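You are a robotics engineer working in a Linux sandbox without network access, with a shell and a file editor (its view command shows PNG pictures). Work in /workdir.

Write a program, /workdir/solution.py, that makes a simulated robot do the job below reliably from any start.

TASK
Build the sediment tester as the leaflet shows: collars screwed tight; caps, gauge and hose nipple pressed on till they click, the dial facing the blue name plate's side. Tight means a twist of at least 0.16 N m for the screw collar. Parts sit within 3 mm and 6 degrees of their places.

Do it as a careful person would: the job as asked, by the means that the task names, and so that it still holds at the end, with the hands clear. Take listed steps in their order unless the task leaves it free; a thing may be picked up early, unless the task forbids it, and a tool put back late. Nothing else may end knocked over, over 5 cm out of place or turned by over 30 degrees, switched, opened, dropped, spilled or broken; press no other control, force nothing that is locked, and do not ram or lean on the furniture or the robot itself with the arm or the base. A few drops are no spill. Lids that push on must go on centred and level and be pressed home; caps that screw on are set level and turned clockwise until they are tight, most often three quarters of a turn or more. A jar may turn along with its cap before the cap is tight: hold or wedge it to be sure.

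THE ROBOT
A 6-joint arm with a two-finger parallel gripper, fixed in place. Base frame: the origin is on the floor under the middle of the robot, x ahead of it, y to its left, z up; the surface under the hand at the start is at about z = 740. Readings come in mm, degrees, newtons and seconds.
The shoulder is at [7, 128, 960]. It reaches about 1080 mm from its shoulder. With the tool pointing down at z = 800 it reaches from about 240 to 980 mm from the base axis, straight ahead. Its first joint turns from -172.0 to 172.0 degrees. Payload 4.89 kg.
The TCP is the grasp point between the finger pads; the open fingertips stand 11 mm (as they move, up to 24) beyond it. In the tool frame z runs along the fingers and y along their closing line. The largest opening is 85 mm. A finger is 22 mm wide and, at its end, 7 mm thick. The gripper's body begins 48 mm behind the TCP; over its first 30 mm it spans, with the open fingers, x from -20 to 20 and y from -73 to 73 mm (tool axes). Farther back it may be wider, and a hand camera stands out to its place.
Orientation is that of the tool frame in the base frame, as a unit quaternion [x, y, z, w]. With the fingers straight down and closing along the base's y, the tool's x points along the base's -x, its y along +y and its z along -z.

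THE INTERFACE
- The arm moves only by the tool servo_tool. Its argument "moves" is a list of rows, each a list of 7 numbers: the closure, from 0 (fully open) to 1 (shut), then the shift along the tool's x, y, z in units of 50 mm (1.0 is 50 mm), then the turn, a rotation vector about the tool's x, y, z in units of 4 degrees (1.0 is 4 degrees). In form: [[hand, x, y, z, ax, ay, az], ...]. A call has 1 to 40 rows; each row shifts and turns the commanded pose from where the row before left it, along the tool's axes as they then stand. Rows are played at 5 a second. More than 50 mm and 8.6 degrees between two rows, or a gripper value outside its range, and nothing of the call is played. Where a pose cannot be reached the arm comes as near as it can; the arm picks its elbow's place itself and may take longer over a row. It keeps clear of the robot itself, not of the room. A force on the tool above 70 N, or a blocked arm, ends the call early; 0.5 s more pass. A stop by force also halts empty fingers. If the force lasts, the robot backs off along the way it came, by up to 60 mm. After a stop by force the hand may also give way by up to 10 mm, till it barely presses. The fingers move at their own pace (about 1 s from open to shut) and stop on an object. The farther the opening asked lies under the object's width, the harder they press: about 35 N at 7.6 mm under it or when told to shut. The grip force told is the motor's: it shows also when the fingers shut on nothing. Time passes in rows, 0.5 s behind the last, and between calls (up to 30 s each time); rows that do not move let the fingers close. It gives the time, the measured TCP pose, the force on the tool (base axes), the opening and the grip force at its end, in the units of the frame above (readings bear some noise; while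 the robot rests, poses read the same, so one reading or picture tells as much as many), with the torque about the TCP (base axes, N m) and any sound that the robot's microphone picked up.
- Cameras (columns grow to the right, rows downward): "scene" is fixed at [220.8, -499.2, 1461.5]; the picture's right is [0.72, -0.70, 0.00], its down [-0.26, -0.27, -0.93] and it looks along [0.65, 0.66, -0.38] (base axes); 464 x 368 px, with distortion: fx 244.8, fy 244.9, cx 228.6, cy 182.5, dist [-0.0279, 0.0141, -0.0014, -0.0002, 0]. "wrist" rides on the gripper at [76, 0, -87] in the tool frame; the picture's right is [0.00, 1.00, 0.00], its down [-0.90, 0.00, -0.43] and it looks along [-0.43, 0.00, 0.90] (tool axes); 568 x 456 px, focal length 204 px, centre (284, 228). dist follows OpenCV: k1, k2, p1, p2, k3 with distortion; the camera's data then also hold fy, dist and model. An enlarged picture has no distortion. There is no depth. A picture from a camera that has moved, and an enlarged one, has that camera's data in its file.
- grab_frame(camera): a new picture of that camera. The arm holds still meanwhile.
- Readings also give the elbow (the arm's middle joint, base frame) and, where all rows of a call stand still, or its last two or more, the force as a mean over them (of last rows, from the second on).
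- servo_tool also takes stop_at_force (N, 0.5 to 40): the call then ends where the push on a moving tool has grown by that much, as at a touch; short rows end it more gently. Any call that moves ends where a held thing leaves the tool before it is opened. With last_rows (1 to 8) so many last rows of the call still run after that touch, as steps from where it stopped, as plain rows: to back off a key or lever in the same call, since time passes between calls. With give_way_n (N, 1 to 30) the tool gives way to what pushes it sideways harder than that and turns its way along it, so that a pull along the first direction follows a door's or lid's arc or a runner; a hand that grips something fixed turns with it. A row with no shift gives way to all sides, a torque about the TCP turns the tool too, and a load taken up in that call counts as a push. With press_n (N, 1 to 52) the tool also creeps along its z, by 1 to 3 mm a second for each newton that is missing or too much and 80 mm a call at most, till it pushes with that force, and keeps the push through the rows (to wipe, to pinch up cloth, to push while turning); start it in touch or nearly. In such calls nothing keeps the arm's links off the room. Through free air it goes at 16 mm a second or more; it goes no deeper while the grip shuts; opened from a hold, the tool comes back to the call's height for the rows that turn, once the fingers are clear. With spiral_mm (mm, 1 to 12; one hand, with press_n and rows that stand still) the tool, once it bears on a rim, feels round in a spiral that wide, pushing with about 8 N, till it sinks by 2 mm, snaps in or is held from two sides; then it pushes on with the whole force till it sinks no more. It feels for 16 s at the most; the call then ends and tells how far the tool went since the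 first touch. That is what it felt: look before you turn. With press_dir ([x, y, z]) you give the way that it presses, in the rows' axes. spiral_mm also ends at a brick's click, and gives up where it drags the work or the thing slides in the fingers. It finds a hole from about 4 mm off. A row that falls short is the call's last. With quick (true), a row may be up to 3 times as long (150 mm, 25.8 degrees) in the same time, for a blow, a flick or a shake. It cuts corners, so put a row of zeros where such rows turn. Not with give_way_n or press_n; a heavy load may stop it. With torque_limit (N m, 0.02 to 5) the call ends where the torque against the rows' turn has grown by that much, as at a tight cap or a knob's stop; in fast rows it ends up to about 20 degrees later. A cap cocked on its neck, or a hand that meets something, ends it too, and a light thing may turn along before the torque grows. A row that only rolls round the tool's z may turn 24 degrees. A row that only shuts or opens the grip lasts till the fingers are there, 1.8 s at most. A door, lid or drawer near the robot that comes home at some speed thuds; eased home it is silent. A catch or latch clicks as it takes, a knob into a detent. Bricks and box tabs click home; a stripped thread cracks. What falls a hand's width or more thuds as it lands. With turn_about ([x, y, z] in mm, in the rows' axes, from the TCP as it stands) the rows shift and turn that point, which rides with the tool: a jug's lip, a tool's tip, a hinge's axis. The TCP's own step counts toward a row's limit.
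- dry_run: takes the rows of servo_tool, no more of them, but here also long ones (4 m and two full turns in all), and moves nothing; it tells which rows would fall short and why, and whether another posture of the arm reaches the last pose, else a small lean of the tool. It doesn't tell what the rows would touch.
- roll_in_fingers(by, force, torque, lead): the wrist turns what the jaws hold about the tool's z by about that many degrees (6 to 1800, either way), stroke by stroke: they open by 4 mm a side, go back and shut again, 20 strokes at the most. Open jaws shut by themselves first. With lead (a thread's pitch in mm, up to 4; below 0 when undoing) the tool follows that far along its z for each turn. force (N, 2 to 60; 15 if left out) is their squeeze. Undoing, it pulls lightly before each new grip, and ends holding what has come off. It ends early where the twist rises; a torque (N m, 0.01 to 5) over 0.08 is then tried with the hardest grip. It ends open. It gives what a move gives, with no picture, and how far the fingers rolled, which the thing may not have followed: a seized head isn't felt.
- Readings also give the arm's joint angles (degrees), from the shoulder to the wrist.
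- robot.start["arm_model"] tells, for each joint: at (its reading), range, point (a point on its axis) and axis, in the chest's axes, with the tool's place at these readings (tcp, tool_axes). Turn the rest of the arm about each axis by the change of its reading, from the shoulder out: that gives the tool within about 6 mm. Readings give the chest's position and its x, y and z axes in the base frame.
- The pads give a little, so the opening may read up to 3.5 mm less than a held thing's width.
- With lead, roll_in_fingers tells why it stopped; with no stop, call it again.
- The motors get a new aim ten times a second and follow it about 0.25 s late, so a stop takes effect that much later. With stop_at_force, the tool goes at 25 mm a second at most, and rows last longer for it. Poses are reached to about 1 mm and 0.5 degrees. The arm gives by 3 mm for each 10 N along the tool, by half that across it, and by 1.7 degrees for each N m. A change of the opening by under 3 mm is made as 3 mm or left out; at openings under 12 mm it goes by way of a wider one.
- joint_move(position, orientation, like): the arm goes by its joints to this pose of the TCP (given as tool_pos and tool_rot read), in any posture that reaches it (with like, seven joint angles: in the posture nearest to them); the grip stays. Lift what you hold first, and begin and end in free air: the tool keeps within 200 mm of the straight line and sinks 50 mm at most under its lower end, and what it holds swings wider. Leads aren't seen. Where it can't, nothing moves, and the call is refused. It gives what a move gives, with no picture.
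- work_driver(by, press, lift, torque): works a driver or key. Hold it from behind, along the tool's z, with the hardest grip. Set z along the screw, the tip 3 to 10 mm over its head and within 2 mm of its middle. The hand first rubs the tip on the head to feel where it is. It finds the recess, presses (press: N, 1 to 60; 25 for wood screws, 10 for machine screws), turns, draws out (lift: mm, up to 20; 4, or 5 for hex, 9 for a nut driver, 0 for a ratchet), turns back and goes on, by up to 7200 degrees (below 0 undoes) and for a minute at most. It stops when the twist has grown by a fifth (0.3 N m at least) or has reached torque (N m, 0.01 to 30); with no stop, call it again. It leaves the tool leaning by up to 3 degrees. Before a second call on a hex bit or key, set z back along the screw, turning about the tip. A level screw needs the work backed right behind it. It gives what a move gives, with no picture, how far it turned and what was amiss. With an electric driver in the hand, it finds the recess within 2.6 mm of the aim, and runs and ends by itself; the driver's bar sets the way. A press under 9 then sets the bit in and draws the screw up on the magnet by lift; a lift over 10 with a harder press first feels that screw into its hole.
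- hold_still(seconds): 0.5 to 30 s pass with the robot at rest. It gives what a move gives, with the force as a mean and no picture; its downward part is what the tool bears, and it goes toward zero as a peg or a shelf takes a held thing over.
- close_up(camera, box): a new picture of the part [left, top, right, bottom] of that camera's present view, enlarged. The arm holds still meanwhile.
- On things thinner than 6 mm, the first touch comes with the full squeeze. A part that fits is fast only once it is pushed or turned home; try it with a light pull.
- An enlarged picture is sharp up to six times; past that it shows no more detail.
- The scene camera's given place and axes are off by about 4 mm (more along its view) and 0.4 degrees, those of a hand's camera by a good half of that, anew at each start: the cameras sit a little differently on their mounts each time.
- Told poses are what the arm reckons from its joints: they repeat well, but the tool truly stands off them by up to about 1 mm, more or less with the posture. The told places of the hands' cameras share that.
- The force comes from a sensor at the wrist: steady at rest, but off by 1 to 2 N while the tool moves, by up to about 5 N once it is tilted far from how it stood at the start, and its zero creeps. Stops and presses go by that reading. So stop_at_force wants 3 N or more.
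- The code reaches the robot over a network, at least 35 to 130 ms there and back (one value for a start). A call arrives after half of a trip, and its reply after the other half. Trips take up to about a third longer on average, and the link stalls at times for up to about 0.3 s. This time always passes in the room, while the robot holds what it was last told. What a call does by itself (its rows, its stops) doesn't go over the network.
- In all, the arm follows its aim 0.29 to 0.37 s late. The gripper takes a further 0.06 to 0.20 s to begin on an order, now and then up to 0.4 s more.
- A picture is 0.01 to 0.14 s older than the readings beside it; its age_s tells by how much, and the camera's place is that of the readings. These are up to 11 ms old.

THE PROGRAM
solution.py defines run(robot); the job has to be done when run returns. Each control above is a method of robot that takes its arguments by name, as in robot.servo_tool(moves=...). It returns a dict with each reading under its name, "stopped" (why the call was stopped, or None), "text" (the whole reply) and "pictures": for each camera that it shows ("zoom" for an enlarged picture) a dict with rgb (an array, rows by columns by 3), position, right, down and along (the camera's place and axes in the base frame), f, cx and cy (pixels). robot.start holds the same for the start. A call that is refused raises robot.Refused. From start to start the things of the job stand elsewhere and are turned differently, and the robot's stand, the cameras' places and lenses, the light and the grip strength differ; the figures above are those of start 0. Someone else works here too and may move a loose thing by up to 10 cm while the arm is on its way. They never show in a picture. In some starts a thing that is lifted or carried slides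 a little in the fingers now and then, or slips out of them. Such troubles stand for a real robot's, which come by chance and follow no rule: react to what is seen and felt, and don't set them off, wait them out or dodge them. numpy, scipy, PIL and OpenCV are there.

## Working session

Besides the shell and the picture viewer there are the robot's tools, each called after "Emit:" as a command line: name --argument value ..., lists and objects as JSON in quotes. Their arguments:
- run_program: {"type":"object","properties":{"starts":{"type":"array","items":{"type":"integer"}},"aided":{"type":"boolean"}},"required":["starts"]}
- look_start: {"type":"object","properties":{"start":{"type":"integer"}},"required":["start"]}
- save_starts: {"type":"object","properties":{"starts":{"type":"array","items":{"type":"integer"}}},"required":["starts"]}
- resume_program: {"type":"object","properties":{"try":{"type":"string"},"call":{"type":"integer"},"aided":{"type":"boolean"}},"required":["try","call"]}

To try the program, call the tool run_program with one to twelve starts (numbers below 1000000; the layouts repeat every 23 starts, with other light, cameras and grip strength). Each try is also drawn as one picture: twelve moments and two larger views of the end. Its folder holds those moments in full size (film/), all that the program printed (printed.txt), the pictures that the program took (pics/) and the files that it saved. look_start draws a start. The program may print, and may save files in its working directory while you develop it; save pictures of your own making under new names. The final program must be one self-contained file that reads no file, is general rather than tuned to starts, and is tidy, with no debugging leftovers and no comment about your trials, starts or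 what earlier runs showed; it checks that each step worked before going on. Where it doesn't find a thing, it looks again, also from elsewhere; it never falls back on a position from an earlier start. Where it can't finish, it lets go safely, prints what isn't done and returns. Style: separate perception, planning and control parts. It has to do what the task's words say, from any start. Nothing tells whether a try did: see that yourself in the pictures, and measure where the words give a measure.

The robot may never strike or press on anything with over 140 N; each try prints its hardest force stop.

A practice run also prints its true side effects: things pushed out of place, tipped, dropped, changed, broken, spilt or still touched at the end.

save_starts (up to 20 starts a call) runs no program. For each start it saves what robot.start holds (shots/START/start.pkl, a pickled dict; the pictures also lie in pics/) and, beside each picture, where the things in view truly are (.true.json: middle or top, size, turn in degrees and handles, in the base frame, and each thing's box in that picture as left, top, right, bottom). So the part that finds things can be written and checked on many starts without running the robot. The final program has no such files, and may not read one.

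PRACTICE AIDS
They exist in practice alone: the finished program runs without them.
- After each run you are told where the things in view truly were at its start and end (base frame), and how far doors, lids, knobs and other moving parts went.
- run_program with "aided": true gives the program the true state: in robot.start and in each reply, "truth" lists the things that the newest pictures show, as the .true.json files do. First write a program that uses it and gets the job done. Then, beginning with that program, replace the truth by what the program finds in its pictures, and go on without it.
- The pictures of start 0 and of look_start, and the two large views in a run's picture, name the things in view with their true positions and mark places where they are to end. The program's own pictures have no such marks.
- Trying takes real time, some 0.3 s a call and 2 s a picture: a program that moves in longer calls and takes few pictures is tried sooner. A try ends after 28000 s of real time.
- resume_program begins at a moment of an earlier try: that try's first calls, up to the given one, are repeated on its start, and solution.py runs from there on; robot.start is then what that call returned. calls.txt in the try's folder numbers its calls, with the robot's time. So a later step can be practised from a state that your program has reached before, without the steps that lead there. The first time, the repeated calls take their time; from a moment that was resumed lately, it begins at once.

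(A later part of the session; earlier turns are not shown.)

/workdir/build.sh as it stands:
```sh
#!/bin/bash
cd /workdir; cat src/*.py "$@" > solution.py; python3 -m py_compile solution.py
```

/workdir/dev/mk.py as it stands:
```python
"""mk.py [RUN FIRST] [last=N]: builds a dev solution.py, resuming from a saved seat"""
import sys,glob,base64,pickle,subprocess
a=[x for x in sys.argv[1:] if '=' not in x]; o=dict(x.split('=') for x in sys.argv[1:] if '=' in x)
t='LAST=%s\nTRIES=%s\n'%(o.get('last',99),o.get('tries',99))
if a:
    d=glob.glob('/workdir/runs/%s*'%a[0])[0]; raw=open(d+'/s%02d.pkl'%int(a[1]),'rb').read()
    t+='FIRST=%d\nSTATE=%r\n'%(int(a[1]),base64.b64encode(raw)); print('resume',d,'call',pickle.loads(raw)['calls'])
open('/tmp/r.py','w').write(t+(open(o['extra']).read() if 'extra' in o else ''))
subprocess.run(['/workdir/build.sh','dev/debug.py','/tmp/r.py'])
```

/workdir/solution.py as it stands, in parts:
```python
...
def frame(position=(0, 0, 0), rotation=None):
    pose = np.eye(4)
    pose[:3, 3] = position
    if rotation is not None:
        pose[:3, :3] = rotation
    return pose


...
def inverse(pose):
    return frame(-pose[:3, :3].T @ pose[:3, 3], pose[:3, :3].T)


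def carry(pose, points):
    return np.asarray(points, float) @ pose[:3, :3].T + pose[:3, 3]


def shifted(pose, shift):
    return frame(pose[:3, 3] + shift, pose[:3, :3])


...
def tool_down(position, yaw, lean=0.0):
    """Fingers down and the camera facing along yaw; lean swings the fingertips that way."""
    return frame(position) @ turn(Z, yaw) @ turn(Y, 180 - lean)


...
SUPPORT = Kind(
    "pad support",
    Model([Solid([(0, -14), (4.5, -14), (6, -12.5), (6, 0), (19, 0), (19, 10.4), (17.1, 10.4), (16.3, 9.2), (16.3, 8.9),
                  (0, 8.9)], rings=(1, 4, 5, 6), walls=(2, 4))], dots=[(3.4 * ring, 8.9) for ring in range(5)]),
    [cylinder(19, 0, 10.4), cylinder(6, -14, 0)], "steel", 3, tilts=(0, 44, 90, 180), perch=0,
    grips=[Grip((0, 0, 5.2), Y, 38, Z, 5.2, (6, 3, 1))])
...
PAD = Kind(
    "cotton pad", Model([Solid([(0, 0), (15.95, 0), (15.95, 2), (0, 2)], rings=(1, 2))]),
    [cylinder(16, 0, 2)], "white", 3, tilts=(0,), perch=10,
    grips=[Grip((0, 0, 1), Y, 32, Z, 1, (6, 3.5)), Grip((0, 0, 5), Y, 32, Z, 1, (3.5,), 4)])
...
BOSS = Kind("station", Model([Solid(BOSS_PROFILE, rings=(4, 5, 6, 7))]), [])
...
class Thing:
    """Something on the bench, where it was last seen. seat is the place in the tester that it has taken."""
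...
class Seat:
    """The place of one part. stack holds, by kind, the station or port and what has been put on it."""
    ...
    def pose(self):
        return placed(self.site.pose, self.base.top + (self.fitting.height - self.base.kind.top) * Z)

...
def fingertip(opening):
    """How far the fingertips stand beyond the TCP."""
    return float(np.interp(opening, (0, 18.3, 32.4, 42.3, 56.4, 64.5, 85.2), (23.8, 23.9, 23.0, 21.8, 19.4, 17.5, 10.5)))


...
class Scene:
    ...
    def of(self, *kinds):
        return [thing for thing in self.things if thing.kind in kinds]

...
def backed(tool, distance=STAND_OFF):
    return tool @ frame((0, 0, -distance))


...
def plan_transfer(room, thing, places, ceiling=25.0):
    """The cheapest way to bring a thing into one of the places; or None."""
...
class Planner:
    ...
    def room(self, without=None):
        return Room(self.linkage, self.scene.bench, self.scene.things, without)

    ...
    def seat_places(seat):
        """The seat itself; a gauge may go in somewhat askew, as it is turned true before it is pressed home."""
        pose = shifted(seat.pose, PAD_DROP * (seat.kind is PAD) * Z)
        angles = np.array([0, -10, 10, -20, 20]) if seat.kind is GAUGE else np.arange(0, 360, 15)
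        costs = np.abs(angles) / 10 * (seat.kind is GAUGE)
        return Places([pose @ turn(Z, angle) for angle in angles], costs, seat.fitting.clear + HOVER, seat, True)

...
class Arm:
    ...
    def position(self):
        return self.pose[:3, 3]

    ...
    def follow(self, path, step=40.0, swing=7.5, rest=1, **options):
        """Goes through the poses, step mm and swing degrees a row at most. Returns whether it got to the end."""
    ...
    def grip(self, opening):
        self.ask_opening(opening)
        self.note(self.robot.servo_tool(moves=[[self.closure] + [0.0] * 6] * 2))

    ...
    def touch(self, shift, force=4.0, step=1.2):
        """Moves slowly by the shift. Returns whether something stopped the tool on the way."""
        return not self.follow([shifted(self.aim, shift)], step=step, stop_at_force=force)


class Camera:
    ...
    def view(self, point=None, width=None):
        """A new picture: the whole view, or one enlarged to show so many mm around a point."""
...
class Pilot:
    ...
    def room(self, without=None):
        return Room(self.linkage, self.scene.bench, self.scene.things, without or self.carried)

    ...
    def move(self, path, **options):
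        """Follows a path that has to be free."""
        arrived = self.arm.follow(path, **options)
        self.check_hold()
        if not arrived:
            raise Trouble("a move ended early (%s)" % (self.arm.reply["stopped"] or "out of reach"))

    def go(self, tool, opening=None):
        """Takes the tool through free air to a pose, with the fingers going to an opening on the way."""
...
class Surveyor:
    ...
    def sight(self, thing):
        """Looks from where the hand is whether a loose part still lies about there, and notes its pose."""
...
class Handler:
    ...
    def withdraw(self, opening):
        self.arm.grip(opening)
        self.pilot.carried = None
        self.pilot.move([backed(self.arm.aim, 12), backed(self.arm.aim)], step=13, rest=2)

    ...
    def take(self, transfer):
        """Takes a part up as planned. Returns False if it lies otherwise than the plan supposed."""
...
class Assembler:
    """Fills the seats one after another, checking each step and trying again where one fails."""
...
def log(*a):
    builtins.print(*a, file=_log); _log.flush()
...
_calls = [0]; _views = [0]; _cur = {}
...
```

```bash
cd /workdir; sed -n 283,330p src/30_search.py; ls runs/028*; tail -40 runs/028*/solution.py
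```

```text
def has_room(thing, neighbours):
    """Whether a part can lie there beside its neighbours; an upright one may have its stem in a hole."""
    core = 0.3 * thing.kind.model.middle + 0.7 * thing.kind.model.skin[::3]
    core = carry(thing.pose, core[core[:, 2] > 1] if thing.tilt < 8 else core)
    return all(block.distance(core).min() > -1 for other in neighbours for block in other.blocks)


def likeness(view, thing, neighbours, grey):
    """How well a picture bears out a part: by its edges, its colour, the dots on it and the lack of stray edges round it."""
    inside = silhouette(view, [thing])
    if not inside.any() or not has_room(thing, neighbours):
        return 0.0
    if colour_masks(view.smooth[inside], grey)[thing.kind.colour].mean() < 0.4:
        return 0.0
    if thing.kind is GAUGE and faces_away(view, thing.pose):
        return 0.0
    around = silhouette(view, [thing], 10) & ~silhouette(view, [thing], 3) & ~view.covered
    for other in neighbours:
        explained = silhouette(view, [other], 3)
        if other.kind in BOARDS:
            explained &= ~board_top(view, other)
        around &= ~explained
    slope = np.sqrt(sum(g[around] ** 2 for g in view.slopes(1.8)).mean(1))
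    merit = edge_merit(view, thing.kind.model, thing.pose, blockers_of(neighbours)) - 0.6 * (slope > 5).sum() / max(len(slope), 100)
    dots = find_dots(view, view.scale(thing.middle))
    dots = dots[inside[dots[:, 1].astype(int), dots[:, 0].astype(int)]]
    on_rings = (np.abs(match_dots(view, thing.kind.model, thing.pose, dots)[2]) < 0.4 * view.scale(thing.middle)).sum()
    if thing.kind is SUPPORT:
        return merit + 0.005 * on_rings - 0.004 * max(len(dots) - on_rings - 12, 0) - 0.12 * (thing.tilt > 70)
    return merit - 0.004 * max(len(dots) - 30, 0)


def identify(view, ray, kinds, grounds, neighbours, grey):
    """The part that best explains the picture near a ray (eye, direction), with the merit of the match."""
    eye, way = ray
    best, best_merit = None, 0.0
    for kind, (ground, on_board) in itertools.product(kinds, grounds):
        for poses in resting_poses(kind, ground, on_board):
            guesses = []
            for pose in poses:
                middle = carry(pose, kind.model.middle)
                pose = shifted(pose, eye + way * (middle[2] - eye[2]) / way[2] - middle)
                guesses.append(slide_to_edges(view, kind.model, pose, 14 if kind.colour in HUES else 27, normal=Z))
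            for pose, _ in sorted(guesses, key=lambda guess: -guess[1])[:1 if kind is GAUGE else 3]:
                thing = Thing(kind, refit([view], kind, pose, neighbours, 3.5, swing=180))
                merit = likeness(view, thing, neighbours, grey)
                if merit > best_merit:
                    best, best_merit = thing, merit
calls.txt
film
film.png
log.txt
pics
printed.txt
solution.py
v
        d = pickle.loads(base64.b64decode(STATE)); _calls[0], _views[0] = d['calls'], d['views']
        Linkage.__init__ = lambda s, start: s.__dict__.update(d['link'])
        def cam(s, robot, arm):
            s.robot, s.arm, s.error, s.mount, s.sightings = robot, arm, d['error'], d['mount'], d['sightings']; s.f, s.centre, s.size = d['cam']
        Camera.__init__ = cam
        if 'tool_pos' not in spy.start: spy.start = spy.hold_still(seconds=.5)
        def prepare(a):
            sc = a.scene; sc.bench, sc.grey, sc.bare = d['bench'], d['grey'], d['bare'].astype(float)
            sc.things = [Thing(KINDS[n], p) for n, p, _ in d['things']]
            a.seats = seats_on(sc.of(MANIFOLD)[0]); a.arm.aim, a.arm.closure = d['aim'], d['closure']
            for s, p in zip(a.seats, d['sites']): next(iter(s.stack.values())).pose = p
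            for t, (_, _, i) in zip(sc.things, d['things']):
                if i is not None: t.seat = a.seats[i]; t.seat.stack[t.kind] = t; t.seat.done = True
        Assembler.prepare = prepare
    try: _run(spy)
    except Exception as e: print(e if 'for development' in str(e) else traceback.format_exc()[-900:])
    print('views', _views[0], 'real %.0f cpu %.0f' % (time.time() - t0, time.process_time()))
LAST=99
TRIES=99
FIRST=5
STATE=b'gASVLjcAAAAAAAB9lCiMBWJlbmNolIwWbnVtcHkuX2NvcmUubXVsdGlhcnJheZSMBnNjYWxhcpSTlIwFbnVtcHmUjAVkdHlwZZSTlIwCZjiUiYiHlFKUKEsDjAE8lE5OTkr/////Sv////9LAHSUYkMIpEeounIdh0CUhpRSlIwEZ3JleZRoAowMX3JlY29uc3RydWN0lJOUaAWMB25kYXJyYXmUk5RLAIWUQwFilIeUUpQoSwFLA4WUaAeMAmY0lImIh5RSlChLA2gLTk5OSv////9K/////0sAdJRiiUMM7ZjTQgVn20IwQ9VClHSUYowEYmFyZZRoEmgUSwCFlGgWh5RSlChLAU3VAksDhpRoB4wCZjSUiYiHlFKUKEsDaAtOTk5K/////0r/////SwB0lGKJQvwhAACyxtpDmhkoQwAAOUR4jtRDck83QwAAOUTlVs5Dr4NGQwAAOUT7H8hDU7ZVQwAAOUS46cFDXOdkQwAAOUQctLtDzBZ0QwAAOUQof7VDUqKBQwAAOUTbSq9DcTiJQwAAOUQ1F6lDw82QQwAAOUQ25KJDSmKYQwAAOUTesZxDBPafQwAAOUQsgJZD8oinQwAAOUQiT5BDFBuvQwAAOUS+HopDa6y2QwAAOUQB74ND9jy+QwAAOUTUf3tDtszFQwAAOUTzIm9DqlvNQwAAOURex2JD0+nUQwAAOUQVbVZDMXfcQwAAOUQZFEpDxAPkQwAAOURovD1DjI/rQwAAOUQDZjFDiRrzQwAAOUTpECVDu6T6QwAAOUQbvRhDEhcBRAAAOUTCf+JD/pYtQwAAOUQEJtxDfB09QwAAOUT1zNVDTqJMQwAAOUSVdM9DdSVcQwAAOUTkHMlD8aZrQwAAOUThxcJDwyZ7QwAAOUSMb7xDdVKFQwAAOUTmGbZDsxCNQwAAOUTuxK9DHc6UQwAAOUSkcKlDsoqcQwAAOUQIHaNDckakQwAAOUQaypxDXgGsQwAAOUTZd5ZDdbuzQwAAOURGJpBDuHS7QwAAOURh1YlDJy3DQwAAOUQphYNDwuTKQwAAOUQ+a3pDiZvSQwAAOUSDzW1DfFHaQwAAOUQjMWFDnAbiQwAAOUQcllRD6LrpQwAAOURw/EdDYW7xQwAAOUQcZDtDByH5QwAAOUQjzS5DbWkARAAAOUSCNyJD7UEERAAAOUTHjOpDEVAzQwAAOUQVEORDnipDQwAAOUQZlN1DbQNTQwAAOUTUGNdDf9piQwAAOUREntBD1K9yQwAAOURrJMpDtkGBQwAAOURIq8NDoyqJQwAAOUTaMr1DsxKRQwAAOUQiu7ZD5PmYQwAAOUQgRLBDN+CgQwAAOUTTzalDrcWoQwAAOUQ8WKNDRaqwQwAAOURa45xDAI64QwAAOUQtb5ZD3XDAQwAAOUS0+49D3lLIQwAAOUQSS3lDsfPfQwAAOUTHaWxDPtLnQwAAOUTmiV9D7q/vQwAAOURsq1JDw4z3QwAAOURczkVDu2j/QwAAOUSz8jhD66EDRAAAOURyGCxDC48HRAAAOUQ58/JDtUg5QwAAOUQJUuxD83pJQwAAOUSYseVDYKtZQwAAOUTlEd9D/NlpQwAAOUTwcthDyAZ6QwAAOUS51NFD4RiFQwAAOURAN8tDdy2NQwAAOUSFmsRDJEGVQwAAOUSI/r1D6lOdQwAAOUTCq1BD7/oCRAAAOURtiENDBP4GRAAAOUSPZjZDpgALRAAAOUQLuftDJYU/QwAAOUS58fRD9BJQQwAAOUQvK+5D3Z5gQwAAOURsZedD4ChxQwAAOURwoOBDf9iAQwAAOUQ63NlDmxuJQwAAOUTLGNNDxV2RQwAAOUTwA1xDhWYGRAAAOUS9lU5DEoAKRAAAOURccgJE/QlGQwAAOUSG9f1DgPdWQwAAOUQjB/dDBuNnQwAAOUSQGfBDkMx4QwAAOUTNLOlDD9qEQwAAOUT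aQOJD2UyNQwAAOUS3VdtDpb6VQwAAOUS9IlpDpyoORAAAOUStPgdESNxMQwAAOUQzsgNE6i1eQwAAOUQlJgBEeH1vQwAAOUQJNflDeWWAQwAAOUShHvJDLAuJQwAAOUQTCetD1q+RQwAAOURDOGZDkgASRAAAOUT9oghECbxlQwAAOUQSAQVEWXR3QwAAOUSZXwFEPpWEQwAAOUQmfftDOW+NQwAAOUT9O/RDHkiWQwAAOUT933JD5QQWRAAAOURR0Q1EQ6htQwAAOUR1GApEaM5/QwAAOUQQYAZEI/mIQwAAOUQkqAJE7QmSQwAAOURd4f1DkxmbQwAAOURFEoBD/zoaRAAAOUTTcA9EiEmEQwAAOURaoAtEDJWNQwAAOURf0AdEXN+WQwAAOUThAAREeyigQwAAOUTJCIdDk6YeRAAAOUQoDxVEPuWIQwAAOURbJRFERW2SQwAAOUQSPA1ECfSbQwAAOUROUwlEi3mlQwAAOUR79BZEjoaXQwAAOUSM8BJE7EyhQwAAOUQp7Q5E+BGrQwAAOURQ6gpEsNW0QwAAOUS4Ex1EJ+acQwAAOUROkxFEV3dmQ5brOESxBA1Eh2htQ5brOEQbdghErVl0Q5brOESK5wNEzEp7Q5brOET9sf5D8R2BQ5brOETylPVDd5aEQ5brOETxd+xD+g6IQ5brOET8WuNDeIeLQ5brOEQRPtpD8v+OQ5brOEQyIdFDaHiSQ5brOEReBMhD2fCVQ5brOESW575DR2mZQ5brOETYyrVDsOGcQ5brOEQlrqxDFFqgQ5brOER+kaNDddKjQ5brOEThdJpD0UqnQ5brOERQWJFDKcOqQ5brOETKO4hDfTuuQ5brOESePn5DzbOxQ5brOES/BWxDGCy1Q5brOET1zFlDX6S4Q5brOERClEdDohy8Q5brOESlWzVD4ZS/Q5brOEQeIyNDGw3DQ5brOESu6hBDUYXGQ5brOESoZP1Cg/3JQ5brOEQg9NhCsXXNQ5brOETEg7RC2u3QQ5brOESfKBREUelyQ5brOER/gQ9Ez/95Q5brOERk2gpEIouAQ5brOERPMwZEWBaEQ5brOERBjAFEiqGHQ5brOERvyvlDtyyLQ5brOERpfPBD4LeOQ5brOERuLudDBUOSQ5brOER/4N1DJc6VQ5brOESbktRDQFmZQ5brOETDRMtDWOScQ5brOEQ2qbhDefqjQ5brOESBW69Dg4WnQ5brOETXDaZDiBCrQ5brOEQ5wJxDipuuQ5brOESmcpNDhiayQ5brOEQgJYpDf7G1Q5brOESk14BDczy5Q5brOERpFG9DYse8Q5brOESheVxDTVLAQ5brOETw3klDNN3DQ5brOERXRDdDFmjHQ5brOETUqSRD9PLKQ5brOERpDxJDzX3OQ5brOEQp6v5CogjSQ5brOESvtdlCc5PVQ5brOERkgbRCPx7ZQ5brOERT2hZECuR/Q5brOEShGRJEuJCDQ5brOET1WA1EZy+HQ5brOERPmAhEEc6KQ5brOESv1wNEtmyOQ5brOEQsLv5DVwuSQ5brOEQFrfRD86mVQ5brOETqK+tDikiZQ5brOER/pahDLp6yQ5brOETFJJ9DoDy2Q5brOEQXpJVDDtu5Q5brOER1I4xDeHm9Q5brOETfooJD3BfBQ5brOESqRHJDPbbEQ5brOESvQ19DmFTIQ5brOETMQkxD7/LLQ5brOEQBQjlDQpHPQ5brOEROQSZDjy/TQ5brOESzQBND2M3WQ5brOEQxQABDHWzaQ5brOESNf9pCXQreQ5brOETpfrRCmKjhQ5brOERHqhlEQLiGQ5brOETkzhREQmuKQ5brOESI8w9EPx6OQ5brOEQyGAtEN9GRQ5brOETiPAZEKoSVQ5brOESZYQFEGDeZQ5brOESsDPlDAuqcQ5brOEQn7pdDGObBQ5brOEQsOI5DzJjFQ5brOEQ9goRDfEvJQ5brOES3mHVDJ/7MQ5brOEQNLWJDzbDQQ5brOER8wU5Db2PUQ5brOEQEVjtDCxbYQ5brOESm6idDo8jbQ5brOERhfxRDNnvfQ5brOEQ1FAFDxC3jQ5brOERFUttCTeDmQ5brOESFmhxEQsyNQ5brOEQ/oxdEe5SRQ5brOET/qxJEr1yVQ5brOETHtA1E3iSZQ5brOESVvQhEB+2cQ5brOERpxgNELLWgQ5brOESInv1DTH2kQ5brOEQad4ZDQN3RQ5brOET4EnlDH6XVQ5brOETWN2VD+GzZQ5brOETPXFFDzDTdQ5brOETjgT1DnPzgQ5brOEQQpylDZsTkQ5brOERZzBVDK4zoQ5brOES78QFD61PsQ5brOERFrR9EZDOVQ5brOETUmBpEzRGZQ5brOERqhBVEMfCcQ5brOEQHcBBEj86gQ5brOES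rWwtE6aykQ5brOERWRwZEPYuoQ5brOEQHMwFEjGmsQ5brOERYZmhDs4/iQ5brOES+FlRDs23mQ5brOEQ/xz9DrUvqQ5brOETddytDoynuQ5brOESVKBdDkwfyQ5brOERq2QJDfuX1Q5brOET15CJEgPOcQ5brOET7sR1EJOmgQ5brOEQIfxhEwt6kQ5brOEQcTBNEW9SoQ5brOEQ3GQ5E78msQ5brOERa5ghEfL+wQ5brOERw8VZDbBXwQ5brOETmJ0JDnAr0Q5brOER6Xi1Dx//3Q5brOEQrlRhD7PT7Q5brOERARCZEAhOlQ5brOERE8SBE/iCpQ5brOERQnhtE9S6tQ5brOERjSxZE5jyxQ5brOER++BBE0Uq1Q5brOESgpQtEtli5Q5brOETPpURDeUH+Q5brOER8XC9DeycBRJbrOET45B5E/+e1Q5brOER3cBlEeg+6Q5brOET++xNE8Da+Q5brOESMhw5EX17CQ5brOEQjQ0dDkHwERJbrOEScczFDEZAGRJbrOEREAkpDqB0KRJbrOEQDOEpEQcWJw5brOETh00hE7q+Aw5brOESlb0dE5zNvw5brOERQC0ZEoAZdw5brOEThpkRECNhKw5brOERXQkNEH6g4w5brOES03UFE5HYmw5brOET4eEBEV0QUw5brOEQhFD9EeRACw5brOEQwrz1EkLbfwpbrOEQmSjxEi0m7wpbrOEQC5TpE4dmWwpbrOEQgcU5EBv6Jw5brOETiBU1EP7mAw5brOESImktEk+duw5brOEQUL0pER1tcw5brOESEw0hEnc1Jw5brOETaV0dEkz43w5brOEQV7EVEKq4kw5brOEQ1gEREYRwSw5brOEQ6FENEcRL/wpbrOEQkqEFEYOnZwpbrOETzO0BEjr20wpbrOER8aTNEy0iaQpbrOERK11JEKTmKw5brOESkZFFE9MKAw5brOETi8U9EEJhuw5brOEQFf05Eyqhbw5brOEQLDE1EFrhIw5brOET1mEtE9MU1w5brOETDJUpEZNIiw5brOER1skhEZt0Pw5brOEQLP0dE8c35wpbrOESFy0VEON7TwpbrOETjV0REouutwpbrOERgbVdE0HaKw5brOEQE81VEEs2Aw5brOESLeFREKkVuw5brOET1/VJEs+5aw5brOERCg1FEvpZHw5brOERxCFBETD00w5brOESDjU5EW+Igw5brOER4Ek1E7IUNw5brOERQl0tE/E/0wpbrOEQLHEpEJJHNwpbrOESCNlxEJbeKw5brOEQctFpEodeAw5brOESYMVlEqu5tw5brOET2rldEhCxaw5brOEQ1LFZE0GhGw5brOERWqVREjaMyw5brOERYJlNEu9wew5brOEQ8o1FEWhQLw5brOEQBIFBE1JTuwpbrOEQXNmFEV/qKw5brOEROq19EqOKAw5brOERmIF5EUZRtw5brOERelVxEs2FZw5brOEQ2CltEdC1Fw5brOETufllElfcww5brOESH81dEFMAcw5brOET/Z1ZE84YIw5brOETWb2ZElkCLw5brOERL3GREL+6Aw5brOESfSGNE3TVtw5brOETStGFEqI1Yw5brOETjIGBEwONDw5brOETTjF5EJDgvw5brOEQbS2pEP/qAw5brOERFrmhEA9Nsw5brOERNEWdEv69Xw5brOEQydGVEtIpCw5brOES8VW5EdGtsw5brOEQsr2xERMdWw5brOER3CGtENiFBw5brOEQ4k3JEcNNVw5brOER14nBEFKY/w5brOETB1DFEBZ/JwpbrOEQPGy9ECFqpwpbrOERGYSxEARSJwpbrOERmpylE4plRwpbrOERx7SZErAkRwpbrOERkMyRExe6gwZbrOERBeSFETDB+wJbrOEQIvx5Et81CQZbrOES4BBxE6ZfiQZbrOET2cwNEmMEtQ5brOETFuABE7+w9Q5brOET6+vtDyxhOQ5brOEQ+hPZDLEVeQ5brOERVDfFDE3JuQ5brOEQ/lutDf59+Q5brOET8HuZDuWaHQ5brOESMp+BD9H2PQ5brOEQwyzVEOdbBwpbrOET5AjNEb+SgwpbrOESqOjBEH+N/wpbrOEREci1ENvs9wpbrOETHqSpERCL4wZbrOEQy4SdEjJNowZbrOESGGCVE2TD5P5brOETCTyJEN3STQZbrOERNqQNE7OdHQ5brOERw3wBElWpYQ5brOET3KvxDyO1oQ5brOETelvZDhnF5Q5brOESXAvFD6PqEQ5brOEQgbutDUj2NQ5brOER72eVDAoCVQ5brOETv7DlEWbi5wpbrOESVFTdEXxKYwpbrOEQjPjREiNZswpbrOESYZjFEDoYpwpbrOET1ji5EpWbMwZbrOEQ5tytEUHkLwZbrOERl3yhEteMBQZbrOER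5ByZE46THQZbrOEQBugZEIVBSQ5brOETv4ANETS1jQ5brOETEBwFECgt0Q5brOEQCXfxDrHSCQ5brOERKqvZDHOSKQ5brOERi9/BD1FOTQ5brOERIROtD1cObQ5brOETTPD5E0z+xwpbrOESuVTtEy92OwpbrOERwbjhEKfVYwpbrOES56ClEtRz+QZbrOET77AlEsyxdQ5brOEQKBAdEWmhuQ5brOEQAGwREl6R/Q5brOETcMQFEtnCIQ5brOEQ+kfxDbQ+RQ5brOESQvvZDb66ZQ5brOETyvUJElmaowpbrOESHRA1EcIVoQ5brOEQDSwpEyyN6Q5brOERlUQdEYuGFQ5brOESrVwRELrGOQ5brOETYXQFESIGXQ5brOETSx/xDs1GgQ5brOEQmwxBE2GJ0Q5brOEROuA1ENjSDQ5brOERarQpEUzeMQ5brOERKogdEwjqVQ5brOEQflwREhD6eQ5brOETXiwFEmkKnQ5brOESWaxREHWeAQ5brOESbThFE7p+JQ5brOESDMQ5EFtmSQ5brOEROFAtElBKcQ5brOET79gdEakylQ5brOESL2QREloauQ5brOETXQBhE4uiGQ5brOETcEBVEUlqQQ5brOETD4BFEHcyZQ5brOESKsA5EQz6jQ5brOEQzgAtExLCsQ5brOES+TwhEoCO2Q5brOERNAhlELGmXQ5brOEREvhVEYxahQ5brOEQbehJE+cOqQ5brOETSNQ9E73G0Q5brOER8Jh1E2tKeQ5brOESEzRlEe76oQ5brOERrdBZEgKqyQ5brOERXgSFEY56mQ5brOERdEh5EqMuwQ5brOEQ/oxpEV/m6Q5brOEQzFyZEjNOuQ5brOEQOkSJE8UW5Q5brOETDCh9ExbjDQ5brOETi7CpE8Xq3Q5brOERRTidEOzbCQ5brOESYryNE+vHMQ5brOES9BzBEJ57AQ5brOERjTyxEa6bLQ5brOETglihEK6/WQ5brOEQS0I5DH+ceRJbrOERQtZpDZV8nRJbrOESinaZDW98qRJbrOESlY15DW3vqQ5brOEQ7fUtDB8rrQ5brOESHlThDyxjtQ5brOESIrCVDpWfuQ5brOEQ9whJDlrbvQ5brOEROrf9CngXxQ5brOESL09lCvVTyQ5brOER+aktDr4LzQ5brOETHCzhD8tn0Q5brOES1qyRDTjH2Q5brOERIShFDwoj3Q5brOET8zvtCTuD4Q5brOETOVktD+577Q5brOEQVezdDMf/8Q5brOETvnSNDgF/+Q5brOERcvw9D6L//Q5brOEQZQktDVBMCRJbrOETn4jZDJcgCRJbrOEQ1giJDA30DRJbrOERLLEtDIZEGRJbrOESlQjZD6koHRJbrOERNFUtDok0LRJbrOEQbEWFDlokPRJbrOESdT3hDsQMURJbrOETueolDJaAeRJbrOEQe+5ZDg/8jRJbrOEQYGMVDOlk2RJbrOERBoupD4zo9Q5brOETZluFDfOdCQ5brOESFithDqpRIQ5brOERFfc9DbEJOQ5brOEQZb8ZDwvBTQ5brOEQBYL1DrJ9ZQ5brOET8T7RDK09fQ5brOEQLP6tDPv9kQ5brOEQtLaJD5a9qQ5brOERjGplDIWFwQ5brOESrBpBD8hJ2Q5brOEQG8oZDV8V7Q5brOESvce9DpCJKQ5brOERiLeZDxPNPQ5brOEQd6NxDf8VVQ5brOEThodND1pdbQ5brOEStWspDyWphQ5brOESBEsFDVz5nQ5brOERcybdDgRJtQ5brOEQ/f65DR+dyQ5brOEQqNKVDqbx4Q5brOEQc6JtDp5J+Q5brOEQVm5JDoTSCQ5brOEQVTYlDPCCFQ5brOEQ4/H9DJgyIQ5brOERUXG1DXfiKQ5brOERsf/RDkLFXQ5brOERd/+pDGKldQ5brOERJfuFDRKFjQ5brOEQw/NdDE5ppQ5brOEQTec5DhpNvQ5brOETy9MRDnY11Q5brOETLb7tDWIh7Q5brOESf6bFD28GAQ5brOERuYqhD3b+DQ5brOEQ42p5DML6GQ5brOET8UJVD1ryJQ5brOES6xotDzruMQ5brOERyO4JDGLuPQ5brOERJXnFDtbqSQ5brOEShQ15Do7qVQ5brOERT0PlDq/RlQ5brOERqEfBDpBRsQ5brOERvUeZDSjVyQ5brOERikNxDm1Z4Q5brOERCztJDmXh+Q5brOEQQC8lDok2CQ5brOETMRr9DTV+FQ5brOER1gbVDT3GIQ5brOEQKu6tDqIOLQ5brOESN86FDVpaOQ5brOET8KphDXKmRQ5brOERXYY5DuLyUQ5brOESfloRDatCXQ5brOESnlXVDc+SaQ5brOETm+2FD0/idQ5brOET+X05Dig2hQ5brOETCaf9DXvp0Q5brOES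qaPVD+kR7Q5brOERxZutDJsiAQ5brOEQXY+FDKu6DQ5brOEScXtdDiRSHQ5brOEQAWc1DQzuKQ5brOERDUsNDWGKNQ5brOERjSrlDyImQQ5brOERiQa9Dk7GTQ5brOEQ/N6VDutmWQ5brOET6K5tDOwKaQ5brOESSH5FDGCudQ5brOEQIEodDUFSgQ5brOES1BnpD5H2jQ5brOEQV52VD06emQ5brOEQuxVFDHtKpQ5brOEQBoT1DxfysQ5brOESMeilDxyewQ5brOETXqAJEUWmCQ5brOETLCvtDI6WFQ5brOES4wvBDVOGIQ5brOERzeeZD5R2MQ5brOET+LtxD1lqPQ5brOERY49FDJ5iSQ5brOER/lsdD2NWVQ5brOER2SL1D6hOZQ5brOEQ6+bJDW1KcQ5brOETMqKhDLZGfQ5brOEQsV55DYNCiQ5brOERZBJRD8w+mQ5brOERTsIlD5k+pQ5brOEQ2tn5DOpCsQ5brOEReCWpD79CvQ5brOEQgWlVDBBKzQ5brOER7qEBDe1O2Q5brOERt9CtDUpW5Q5brOET4PRdDite8Q5brOERbxwVEoceKQ5brOEQQfwBEQRuOQ5brOERJbPZDRW+RQ5brOEQu2etDsMOUQ5brOETSROFDgBiYQ5brOEQksKFDtx2sQ5brOETvEpdDUHWvQ5brOER2dIxDTs2yQ5brOES51IFDsyW2Q5brOERtZ25Dfn65Q5brOETfIllDsNe8Q5brOETG20NDSDHAQ5brOEQiki5DRovDQ5brOETzRRlDq+XGQ5brOEQ59wNDd0DKQ5brOES8YY9D2de8Q5brOEQoc4RDvUnAQ5brOER4BnNDDrzDQ5brOETvI11Dyy7HQ5brOES2PkdD9aHKQ5brOETLVjFDjBXOQ5brOEQvbBtDj4nRQ5brOETgfgVD//3UQ5brOES+Hd9C23LYQ5brOERUOLNCJejbQ5brOERU7HdDjJbOQ5brOERgYmFDZiTSQ5brOESS1UpDtLLVQ5brOEToRTRDdUHZQ5brOERjsx1DqtDcQ5brOEQBHgdDUmDgQ5brOESFC+FCbvDjQ5brOEQopU5DWHLhQ5brOERnYzdD/R3lQ5brOESdHiBDHMroQ5brOETI1ghDt3bsQ5brOES5szpDBLzxQ5brOERPsSJD84b1Q5brOETgOz5DpC7/Q5brOEQQ8AVEZUtNQ5brOETcAAJEBudXQ5brOETOIfxDsYRiQ5brOERfQPRDZiRtQ5brOERsXexDKMZ3Q5brOET0eORD+jSBQ5brOET4ktxD54eGQ5brOER1q9RD29uLQ5brOERtwsxD1TCRQ5brOETe18RD1oaWQ5brOETJ67xD392bQ5brOEQs/rRD8DWhQ5brOEQHD61DCI+mQ5brOERaHqVDKemrQ5brOEQlLJ1DU0SxQ5brOERnOJVDhqC2Q5brOEQfQ41Dwv27Q5brOERNTIVDB1zBQ5brOERLrghE4j1YQ5brOESbpgREVh1jQ5brOEQfngBE7v5tQ5brOESxKflDq+J4Q5brOESLFfFDR+SBQ5brOETO/+hDTFiHQ5brOER56OBDZM2MQ5brOESKz9hDkEOSQ5brOEQCtdBD0LqXQ5brOEThmMhDJDOdQ5brOEROGKhDSB+zQ5brOEQk9J9DCJ24Q5brOERezpdD3Ru+Q5brOET6po9DypvDQ5brOET5fYdDzRzJQ5brOETmjwtEjL1jQ5brOESBbgdETeRuQ5brOERHTANETg16Q5brOERtUv5DSJyCQ5brOESgCvZDCjOIQ5brOEQnwe1D7sqNQ5brOEQAduVD82OTQ5brOEQsKd1DGv6YQ5brOETaKZJDrpzLQ5brOEQhzIlDPELRQ5brOESflw5EVtVvQ5brOEQ1WwpEI0d7Q5brOETrHQZEp12DQ5brOES/3wFE7BiJQ5brOERlQftDYtWOQ5brOESIwfJDCZOUQ5brOER+yBFEW5F8Q5brOESlbw1EICmEQ5brOETfFQlE0gqKQ5brOEQsuwRExe2PQ5brOESLXwBE+dGVQ5brOET7BfhDbrebQ5brOETiJRVEg/+EQ5brOEQRrxBEtAmLQ5brOERGNwxENhWRQ5brOESBvgdECyKXQ5brOETCRANEMjCdQ5brOEQRlP1DrT+jQ5brOESHsxhEoxaMQ5brOEQWHRRE80ySQ5brOESdhQ9EqYSYQ5brOEQb7QpExL2eQ5brOESSUwZERvikQ5brOES7vRdEaPuZQ5brOETGBBNE6mGgQ5brOES5Sg5E5smmQ5brOESUjwlEXzOtQ5brOESK2xFEd1CvQ5brOETR/AxEv+u1Q5brOES8cUJEKTvowpbrOEQ+ZkBEyfbFwpbrOES4Wj5E8bGjwpbrOEQ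rTzxEn2yBwpbrOESI/S1EoAtdQpbrOESlckZEa73kwpbrOEQoWkREyJ7BwpbrOESjQUJEp3+ewpbrOEQPURhEwRWIQ5brOETYp0pEEhLhwpbrOESzgUhECg69wpbrOER3WRtEwO+NQ5brOERzFU9EijXdwpbrOESMih5EOxiUQ5brOESX5yFEh5WaQ5brOETgSptD4iQkRJbrOEQuHpVDt8QnRJbrOERmC6BDBjUnRJbrOERat5lDQOwqRJbrOERqCqVDcm0qRJbrOETdTKpDVdEtRJbrOEQ52K9DN2QxRJbrOESUsrVDBSo1RJbrOERBHMNDK+c0RJbrOES34rtDHSc5RJbrOETc38lDJAA5RJbrOEQ4cMJDZGA9RJbrOESrtNhD0tY4RJbrOESZDNFDzVg9RJbrOEQ5dehD8Ko4RJbrOERHkeBDvVA9RJbrOERWrNhDIfdBRJbrOESUdJRijAZ0aGluZ3OUXZQojAhtYW5pZm9sZJRoEmgUSwCFlGgWh5RSlChLAUsESwSGlGgHjAJmOJSJiIeUUpQoSwNoC05OTkr/////Sv////9LAHSUYolDgDe/Ro5Qw+a/Xe/NuLZ95j8/pouA873tvre2JB02woZA/sRht7Z95r/MmKWNUMPmv2Uc2Os1mxO/f6QSZdA6bUA4BxtKv2wQv3I+Q63kqga/isVx/v//7z/2YLUVix2HQAAAAAAAAAAAAAAAAAAAAAAAAAAAAAAAAAAAAAAAAPA/lHSUYk6HlIwMZnVubmVsIGJvYXJklGgSaBRLAIWUaBaHlFKUKEsBSwRLBIaUaDSJQ4ApzLXnR7Tmv594TsDjjOa/vls1uWwC975IDz83sSyNQJwCPMDjjOY/HfTh50e05r+Ny7py3L7uPiko0y73O0JAAA0HypYo+77PA7H/BzvVvt4j0P///+8/NfvKTikdh0AAAAAAAAAAAAAAAAAAAAAAAAAAAAAAAAAAAAAAAADwP5R0lGJOh5SMCXBhZCBib2FyZJRoEmgUSwCFlGgWh5RSlChLAUsESwSGlGg0iUOA3PJiMTLQ5j+rbeq8pXDmvzM32+GDy6C+Pt6WhH5bekCQCOK8pXDmPy6pWzEy0OY//kChgi2n6r5vPQdb8qp/QCOxOnJVcOM+toCjIOdD4j4R4vT////vP2cfaARCHodAAAAAAAAAAAAAAAAAAAAAAAAAAAAAAAAAAAAAAAAA8D+UdJRiToeUjAhkdXN0IGNhcJRoEmgUSwCFlGgWh5RSlChLAUsESwSGlGg0iUOAS4zT+f//7z/4reQHV4YTvgtm0Yag4CO/O/3js6eIfUBs+m4zDEggvoKI5P///+8/Aql5jqj29L5jFrd+QdN8QL4gzYag4CM/F9N8j6j29D7OFLj5///vP8mkEeLnvYdAAAAAAAAAAAAAAAAAAAAAAAAAAAAAAAAAAAAAAAAA8D+UdJRiToeUaEloEmgUSwCFlGgWh5RSlChLAUsESwSGlGg0iUOACrAU7P//7z9q4rQ9kDxYvnuUYL002jG/nhbIf8+NekC3J5uDy05XvjtK6Pj//+8/2VEbIjpOJb9mhfO7y9p/QEZedL002jE/7/7YITpOJT9B+vzk///vPzn+xrUsvodAAAAAAAAAAAAAAAAAAAAAAAAAAAAAAAAAAAAAAAAA8D+UdJRiToeUaEloEmgUSwCFlGgWh5RSlChLAUsESwSGlGg0iUOA72vd////7z/M6i5UwY0uPr+1Vhp5hfc+qjaanAqSd0AEtEeK/3owPiVp1eL//+8/znThDTSaNb/6BnVkYHGBQLK0hhl5hfe+SVfiDTSaNT8S1bLi///vP8L2O5ZuvodAAAAAAAAAAAAAAAAAAAAAAAAAAAAAAAAAAAAAAAAA8D+UdJRiToeUjAtwYWQgc3VwcG9ydJRoEmgUSwCFlGgWh5RSlChLAUsESwSGlGgKiUOA6Ct5qEpp0L+7e+Jy9u3uvzCCRbYDdna/mZNF8T28hkDuNpk0/u3uP3aI7wSiadC/LaAEMm+obD8hPlXrFiBtQCl9MZ4VnHO/d9l3Kw8Jcr8T/9Oi0//vPwaUm/b/nYlAAAAAAAAAAAAAAAAAAAAAAAAAAAAAAAAAAAAAAAAA8D+UdJRiSwCHlGhfaBJoFEsAhZRoFoeUUpQoSwFLBEsEhpRoColDgLInyqFFvs+/ftmVOP3/7r/ofPFTjXF0vxcriXBivohAcT8+gAYA7z/F74c8zL7Pv9rEngZstmc/vIzX5PmPckAeQGCyVI5wvyjLaCRO3XC/EyfAF93/7z+0u0Ix5J+JQAAAAAAAAAAAAAAAAAAAAAAAAAAAAAAAAAAAAAAAAPA/lHSUYksBh5SMCmNvdHRvbiBwYWSUaBJoFEsAhZRoFoeUUpQ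oSwFLBEsEhpRoColDgHjmAV4yw+a/ogDLOc995j+M4z0k9H5gvy4q5AHGuohAUZthhL995r8jUM7eNsPmv8cc/pLh0Gu/W74YMeOOckC4FWPp4Ehvv+yZTX5aYlC/ZdudqO//7z+rBdDlM+aJQAAAAAAAAAAAAAAAAAAAAAAAAAAAAAAAAAAAAAAAAPA/lHSUYksEh5RobmgSaBRLAIWUaBaHlFKUKEsBSwRLBIaUaAqJQ4DLRhJRgsPmvzril06EfeY//0dhtn8+KD/7yG3Fm7eGQGmojR/tfOa/9XgYGfHC5r8+cryMPPSMPyGYskB4DG1A/TpTCXaehD/1q79kqVSEP0eukV4u/+8/e1WHqCvgiUAAAAAAAAAAAAAAAAAAAAAAAAAAAAAAAAAAAAAAAADwP5R0lGJLA4eUaG5oEmgUSwCFlGgWh5RSlChLAUsESwSGlGg0iUOAjP7r5f//7z9beZf9w71sPv296Z88bTQ/T2OcEitedEBe3vi9deNsPmxBKeD//+8/tX1XngOSNr+PXKNav7h/QOJy3J88bTS/l4VjngOSNj/6PxXG///vP3nu36ohD4hAAAAAAAAAAAAAAAAAAAAAAAAAAAAAAAAAAAAAAAAA8D+UdJRiToeUjAxzY3JldyBjb2xsYXKUaBJoFEsAhZRoFoeUUpQoSwFLBEsEhpRoNIlDgOd+90bs/+8/ywxFV5Aqsz4OI4e6m8Nxv79T+QktDo9A5RCQbtXusz5G/Hyy///vP9YjPiWtm0E/n3XfJXkeOMC3I6+5m8NxPyhvuFutm0G/NHt0+ev/7z8AZoUKG76HQAAAAAAAAAAAAAAAAAAAAAAAAAAAAAAAAAAAAAAAAPA/lHSUYk6HlIwNZmlsdGVyIGZ1bm5lbJRoEmgUSwCFlGgWh5RSlChLAUsESwSGlGg0iUOAWTqfxff/7z8G3wkZTWervn343nSX8ma/cpnws9zhjECK3N9q9OOrvmKBGqP//+8/N8SXeMtGQ796GjcFP2ViQCnKSHSX8mY/qUbEg8tGQz+2u7lo9//vPzjxwkzwvIdAAAAAAAAAAAAAAAAAAAAAAAAAAAAAAAAAAAAAAAAA8D+UdJRiToeUaIxoEmgUSwCFlGgWh5RSlChLAUsESwSGlGg0iUOARMEdefz/7z9GA4pCZ+mZvs8aeXRKDF6/FHQC3NJSkEAQlUi1Cd+Wvrr009X//+8/dy3ksNr5Ob+5c4x2B+o6QHjx8HZKDF4/KQA2g9r5OT8FtvFO/P/vP1McP29pvYdAAAAAAAAAAAAAAAAAAAAAAAAAAAAAAAAAAAAAAAAA8D+UdJRiToeUaIxoEmgUSwCFlGgWh5RSlChLAUsESwSGlGg0iUOAXUou9Pf/7z91sPPKHo2ivlWJq8lNsWa/GuJvkvLDjkCanumOD4ieviDId9z//+8/vuUz8u/XN7+bNYIqX8ZVQN49HsxNsWY/E80WXe/XNz+VEqbQ9//vP8gYelfsvIdAAAAAAAAAAAAAAAAAAAAAAAAAAAAAAAAAAAAAAAAA8D+UdJRiToeUaIRoEmgUSwCFlGgWh5RSlChLAUsESwSGlGg0iUOACpgpOvb/7z8Mvyzjf4fBvgyDOrdXAmm/MfoWLAwrjUCWZU1L0ZPBvsntiwf+/+8/Qbz6H8N1Vr/TyOBw9wRCQCwusLZXAmk/wNxiIsN1Vj/XhbVB9P/vP2xtBnbWvodAAAAAAAAAAAAAAAAAAAAAAAAAAAAAAAAAAAAAAAAA8D+UdJRiToeUaIRoEmgUSwCFlGgWh5RSlChLAUsESwSGlGg0iUOAkgojgP3/7z9DWQqc9Oq8vi1trWWlS1m/vNLriVdJi0AWJhpIn5m9vqtR+KX6/+8/HnAQ3saBYr+JvcT2kQZYQNTfDFmlS1k/jgJh4saBYj8/XBsm+P/vP3N5lf3BvodAAAAAAAAAAAAAAAAAAAAAAAAAAAAAAAAAAAAAAAAA8D+UdJRiToeUjAtob3NlIG5pcHBsZZRoEmgUSwCFlGgWh5RSlChLAUsESwSGlGg0iUOA66N3BYYY4r/1mRnKoaB0v2aR6IA/ZOq/aZFcZJcrikA+U7O5X2Tqv0+pCljY92o/8Qhk9XEY4j8Gr4NUisREwKws4grhZSG/NcXoCtr/7z9fr39lQaN4v+wGNkDnYodAAAAAAAAAAAAAAAAAAAAAAAAAAAAAAAAAAAAAAAAA8D+UdJRiToeUjAx2YWN1dW0gZ2F1Z2WUaBJoFEsAhZRoFoeUUpQoSwFLBEsEhpRoNIlDgEW8+S0PT++/cZ16zgpYmT+628+N+UTKv2qp+wjcR4hAsEA7aJ4syr8cZaL3Y0aePzYgvz49T+8/mmPY+RlzLMBAyxwOqQKfPxhZZIjo+e8/LUw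2KEVwmL8ijJgFX2iHQAAAAAAAAAAAAAAAAAAAAAAAAAAAAAAAAAAAAAAAAPA/lHSUYk6HlGhfaBJoFEsAhZRoFoeUUpQoSwFLBEsEhpRoColDgHirycR9QG8/e2Ox+OH/779exk6qM75uv0VFCg8jvYRA4BAEfe//7z/Az7Z81TdvPwYbar03IVI/QTWTR+NOZUDxyALuKuVRvyVrNin+xm6/wSDG8u//7z/X4+1LrZ2JQAAAAAAAAAAAAAAAAAAAAAAAAAAAAAAAAAAAAAAAAPA/lHSUYksCh5RljAVzaXRlc5RdlChoEmgUSwCFlGgWh5RSlChLAUsESwSGlGg0iUOAMM7ZF0PD5r+hd3t+qH3mP2G7FfW7snE/wDF0qCi8hkCvV+a9p33mv0kmE0Zaw+a/LeuR5edsXj8D1hGx8jRtQJfQOpKC73E/XNda1PkcXL+Z4qbO6P/vP9E1ekNpnYlAAAAAAAAAAAAAAAAAAAAAAAAAAAAAAAAAAAAAAAAA8D+UdJRiaBJoFEsAhZRoFoeUUpQoSwFLBEsEhpRoNIlDgHbbzjpLw+a/vSthZaZ95j+hmPO4MkFvP8bf+HDGvYhAj5S1DLx95r8M66qDOMPmv0JkoEnrPG2/1RdHj6qPckDDP1rJ+ewqPwPF03j5YXW/yW0YYeP/7z9kdRyqNZqJQAAAAAAAAAAAAAAAAAAAAAAAAAAAAAAAAAAAAAAAAPA/lHSUYmgSaBRLAIWUaBaHlFKUKEsBSwRLBIaUaAqJQ4Byj6yrSMPmv7gxW7KwfeY/xJN00aIZaT/+0hc/nb2EQGfo1MKvfea/JzOuiVTD5r+8Dv/G2fZWP6k/nWWHU2VAY88M3MrsaT+sZY3DkfJSvz7bkBj0/+8/QT6TkWGciUAAAAAAAAAAAAAAAAAAAAAAAAAAAAAAAAAAAAAAAADwP5R0lGJoy2jRaNdoy2jRaNdoy2jRaNdoy2jRaNdoEmgUSwCFlGgWh5RSlChLAUsESwSGlGg0iUOAN79GjlDD5r9d7824tn3mPz+mi4Dzve2+cFbWW1dFikD+xGG3tn3mv8yYpY1Qw+a/ZRzY6zWbE79OoHfQIY51QDgHG0q/bBC/cj5DreSqBr+KxXH+///vPyDy2luf7YhAAAAAAAAAAAAAAAAAAAAAAAAAAAAAAAAAAAAAAAAA8D+UdJRiaBJoFEsAhZRoFoeUUpQoSwFLBEsEhpRoNIlDgDe/Ro5Qw+a/Xe/NuLZ95j8/pouA873tvm6B7n8RP4NA/sRht7Z95r/MmKWNUMPmv2Uc2Os1mxO/5SIlLSyyXkA4BxtKv2wQv3I+Q63kqga/isVx/v//7z8ts2LPdu2IQAAAAAAAAAAAAAAAAAAAAAAAAAAAAAAAAAAAAAAAAPA/lHSUYmWMBWVycm9ylGgSaBRLAIWUaBaHlFKUKEsBSwRLBIaUaDSJQ4BTgquV/v/vPx9Q4Ujlv0e/4nB+vuvATT9j8Xnt298CQP8h1TcQm0c/t5kdB+f/7z8DqDCUE8VzPzpjH8eUNNi/0HFx7izeTb8lLp8dY8RzvxFcGrXm/+8/x94nBirL0D8AAAAAAAAAAAAAAAAAAAAAAAAAAAAAAAAAAAAAAADwP5R0lGKMBW1vdW50lGgSaBRLAIWUaBaHlFKUKEsBSwRLBIaUaAqJQ4DOeubU+AtBv5UZQ4KD5Oy/668EXtmC279bTT6CjvRSQFvgeIz//+8/rysNIgOGM791wVqaDCdDvwd9UwDzZtU/zoyPFWwxOj8UaS9B2oLbv6jcJ22D5Ow/Ax88RNvNVcAAAAAAAAAAAAAAAAAAAAAAAAAAAAAAAAAAAAAAAADwP5R0lGKMCXNpZ2h0aW5nc5RLX4wDYWltlGgSaBRLAIWUaBaHlFKUKEsBSwRLBIaUaAqJQ4CU4NCeyODuv+70iiv0wdA/UHexviyukr8fSkfWGMCIQOhN9SwFvtA/2sj4JtXh7j/vk658sMWNP2flqGD4hXJAABAo+vHslT+lQSNhdPSCP2gyq17F/e+/kPW4vH09jEAAAAAAAAAAAAAAAAAAAAAAAAAAAAAAAAAAAAAAAADwP5R0lGKMB2Nsb3N1cmWURz/dXV1dXV1ejAVjYWxsc5RL3IwFdmlld3OUS16MBGxpbmuUfZQojARiYXNllGgSaBRLAIWUaBaHlFKUKEsBSwOFlGg0iUMYAAAAAAAATkCamZmZmZm5vwAAAAAAAI5AlHSUYowFcmVhY2iUR0CJP8jN/yLmjAZvZmZzZXSUaARoCkMI8bVnlgTBYECUhpRSlIwEbGlua5RHQFj+1heP32KMBGhhbmSUR0BuQkAt2rHHdYwDY2FtlEdAaYAAAAAAAGgSaBRLAIWUaBaHlFKUKEsBSwKFlGg0iUM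QAAAAAADAcUAAAAAAAIBsQJR0lGJoEmgUSwCFlGgWh5RSlChLAUsChZRoNIlDEAAAAAAAwIFAAAAAAACAfECUdJRih5R1Lg=='
def build(a):
    a.prepare(); arm=a.arm; pilot=a.pilot; arm.aim=arm.pose.copy(); _calls[0]=232; _views[0]=100
    pad=[t for t in a.scene.of(PAD) if not t.seat][0]; pad.pose=frame((752,170.5,a.scene.bench))
    for force,ask,op in ((2,32.2,36),(2,31.8,36),(2,31.4,36),(2,31,36),(2,30.5,36),(10,31.8,36),(10,31.4,36),(10,31,36),(10,30.5,36),(25,31.4,36),(25,30.5,36)):
        tool=tool_down(pad.pose[:3,3]+fingertip(op)*Z,135)
        pilot.go(backed(tool,25),op); a.surveyor.sight(pad)
        tool=tool_down(pad.pose[:3,3]+fingertip(op)*Z,135)
        pilot.move([backed(tool,3)],step=8); arm.touch(-6*Z,3,step=.6)
        arm.follow([shifted(arm.aim,-.3*force*Z)],step=2); z=arm.position[2]
        arm.grip(ask); out=['GRIP %s %s dz %.1f w %.1f %.1f F %.1f |'%(force,ask,arm.position[2]-z,arm.opening,arm.squeeze,arm.force[2])]
        held=inverse(arm.pose)@pad.pose
        for d in (.3*force,1,1,6):
            arm.follow([shifted(arm.aim,d*Z)],step=2); out.append('z %.1f w %.1f %.1f F %.1f |'%(arm.position[2]-z,arm.opening,arm.squeeze,arm.force[2]))
        log(*out)
        v=a.camera.view(carry(arm.pose,held[:3,3]),60)
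        find_in_hand(v,PAD,held)
        if arm.squeeze>1: arm.touch(-12*Z,3)
        arm.grip(40); arm.follow([backed(arm.aim,15)])
Assembler.build=build
```

```bash
cd /workdir
cat > /tmp/e.py <<'EOF'
def _x(self, seat):
    pilot, arm, H, sc = self.pilot, self.arm, self.handler, self.scene
    pad = sc.of(PAD)[0]
    tr = plan_transfer(self.planner.room(pad), pad, self.planner.seat_places(Seat(SUPPORT, {BOSS: Thing(BOSS, frame((660, 145, 800)))})))
    H.take(tr); pilot.go(tool_down((660, 145, 790), 190)); arm.touch(-35 * Z); pad.pose = arm.pose @ pilot.held; H.withdraw(46)
    pad.pose = frame((*pad.pose[:2, 3], sc.bench))
    for yaw, pre, ask, steps in VARS:
        _cur['call'] = _calls[0]
        aim = lambda: tool_down(pad.pose[:3, 3] + fingertip(36) * Z, yaw)
        pilot.go(backed(aim(), 25), 36); self.surveyor.sight(pad)
        pilot.move([backed(aim(), 3)], step=8); arm.touch(-6 * Z, 3, step=.6)
        arm.follow([shifted(arm.aim, -.3 * pre * Z)], step=2); z = arm.position[2]
        arm.grip(ask); out = ['P %s %s %s z0 %.1f dz %.1f w %.1f %.1f F %.1f |' % (yaw, pre, ask, z, arm.position[2] - z, arm.opening, arm.squeeze, arm.force[2])]
        held = inverse(arm.pose) @ pad.pose
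        for d in (.3 * pre,) + steps:
            arm.follow([shifted(arm.aim, d * Z)], step=2); out.append('%.1f w%.1f %.1f F%.1f |' % (arm.position[2] - z, arm.opening, arm.squeeze, arm.force[2]))
        log(*out)
        v = self.camera.view(carry(arm.pose, held[:3, 3]), 45)
        if arm.squeeze > .5: arm.touch(-12 * Z, 3)
        arm.grip(40); arm.follow([backed(arm.aim, 15)])
    raise KeyError('for development')
S = (.5, .5, 1, 6)
VARS = [(135, 2, 31.8, S), (135, 2, 31.4, S), (135, 2, 31, S), (135, 2, 31.4, S), (135, 10, 31.4, S), (135, 10, 31, S), (135, 25, 31.4, S), (135, 25, 31, S), (190, 2, 31.4, S), (190, 10, 31.4, S)]
Assembler.fill = _x
EOF
python3 dev/mk.py 029 0 extra=/tmp/e.py
```

```text
resume /workdir/runs/029_start0 call 64
```

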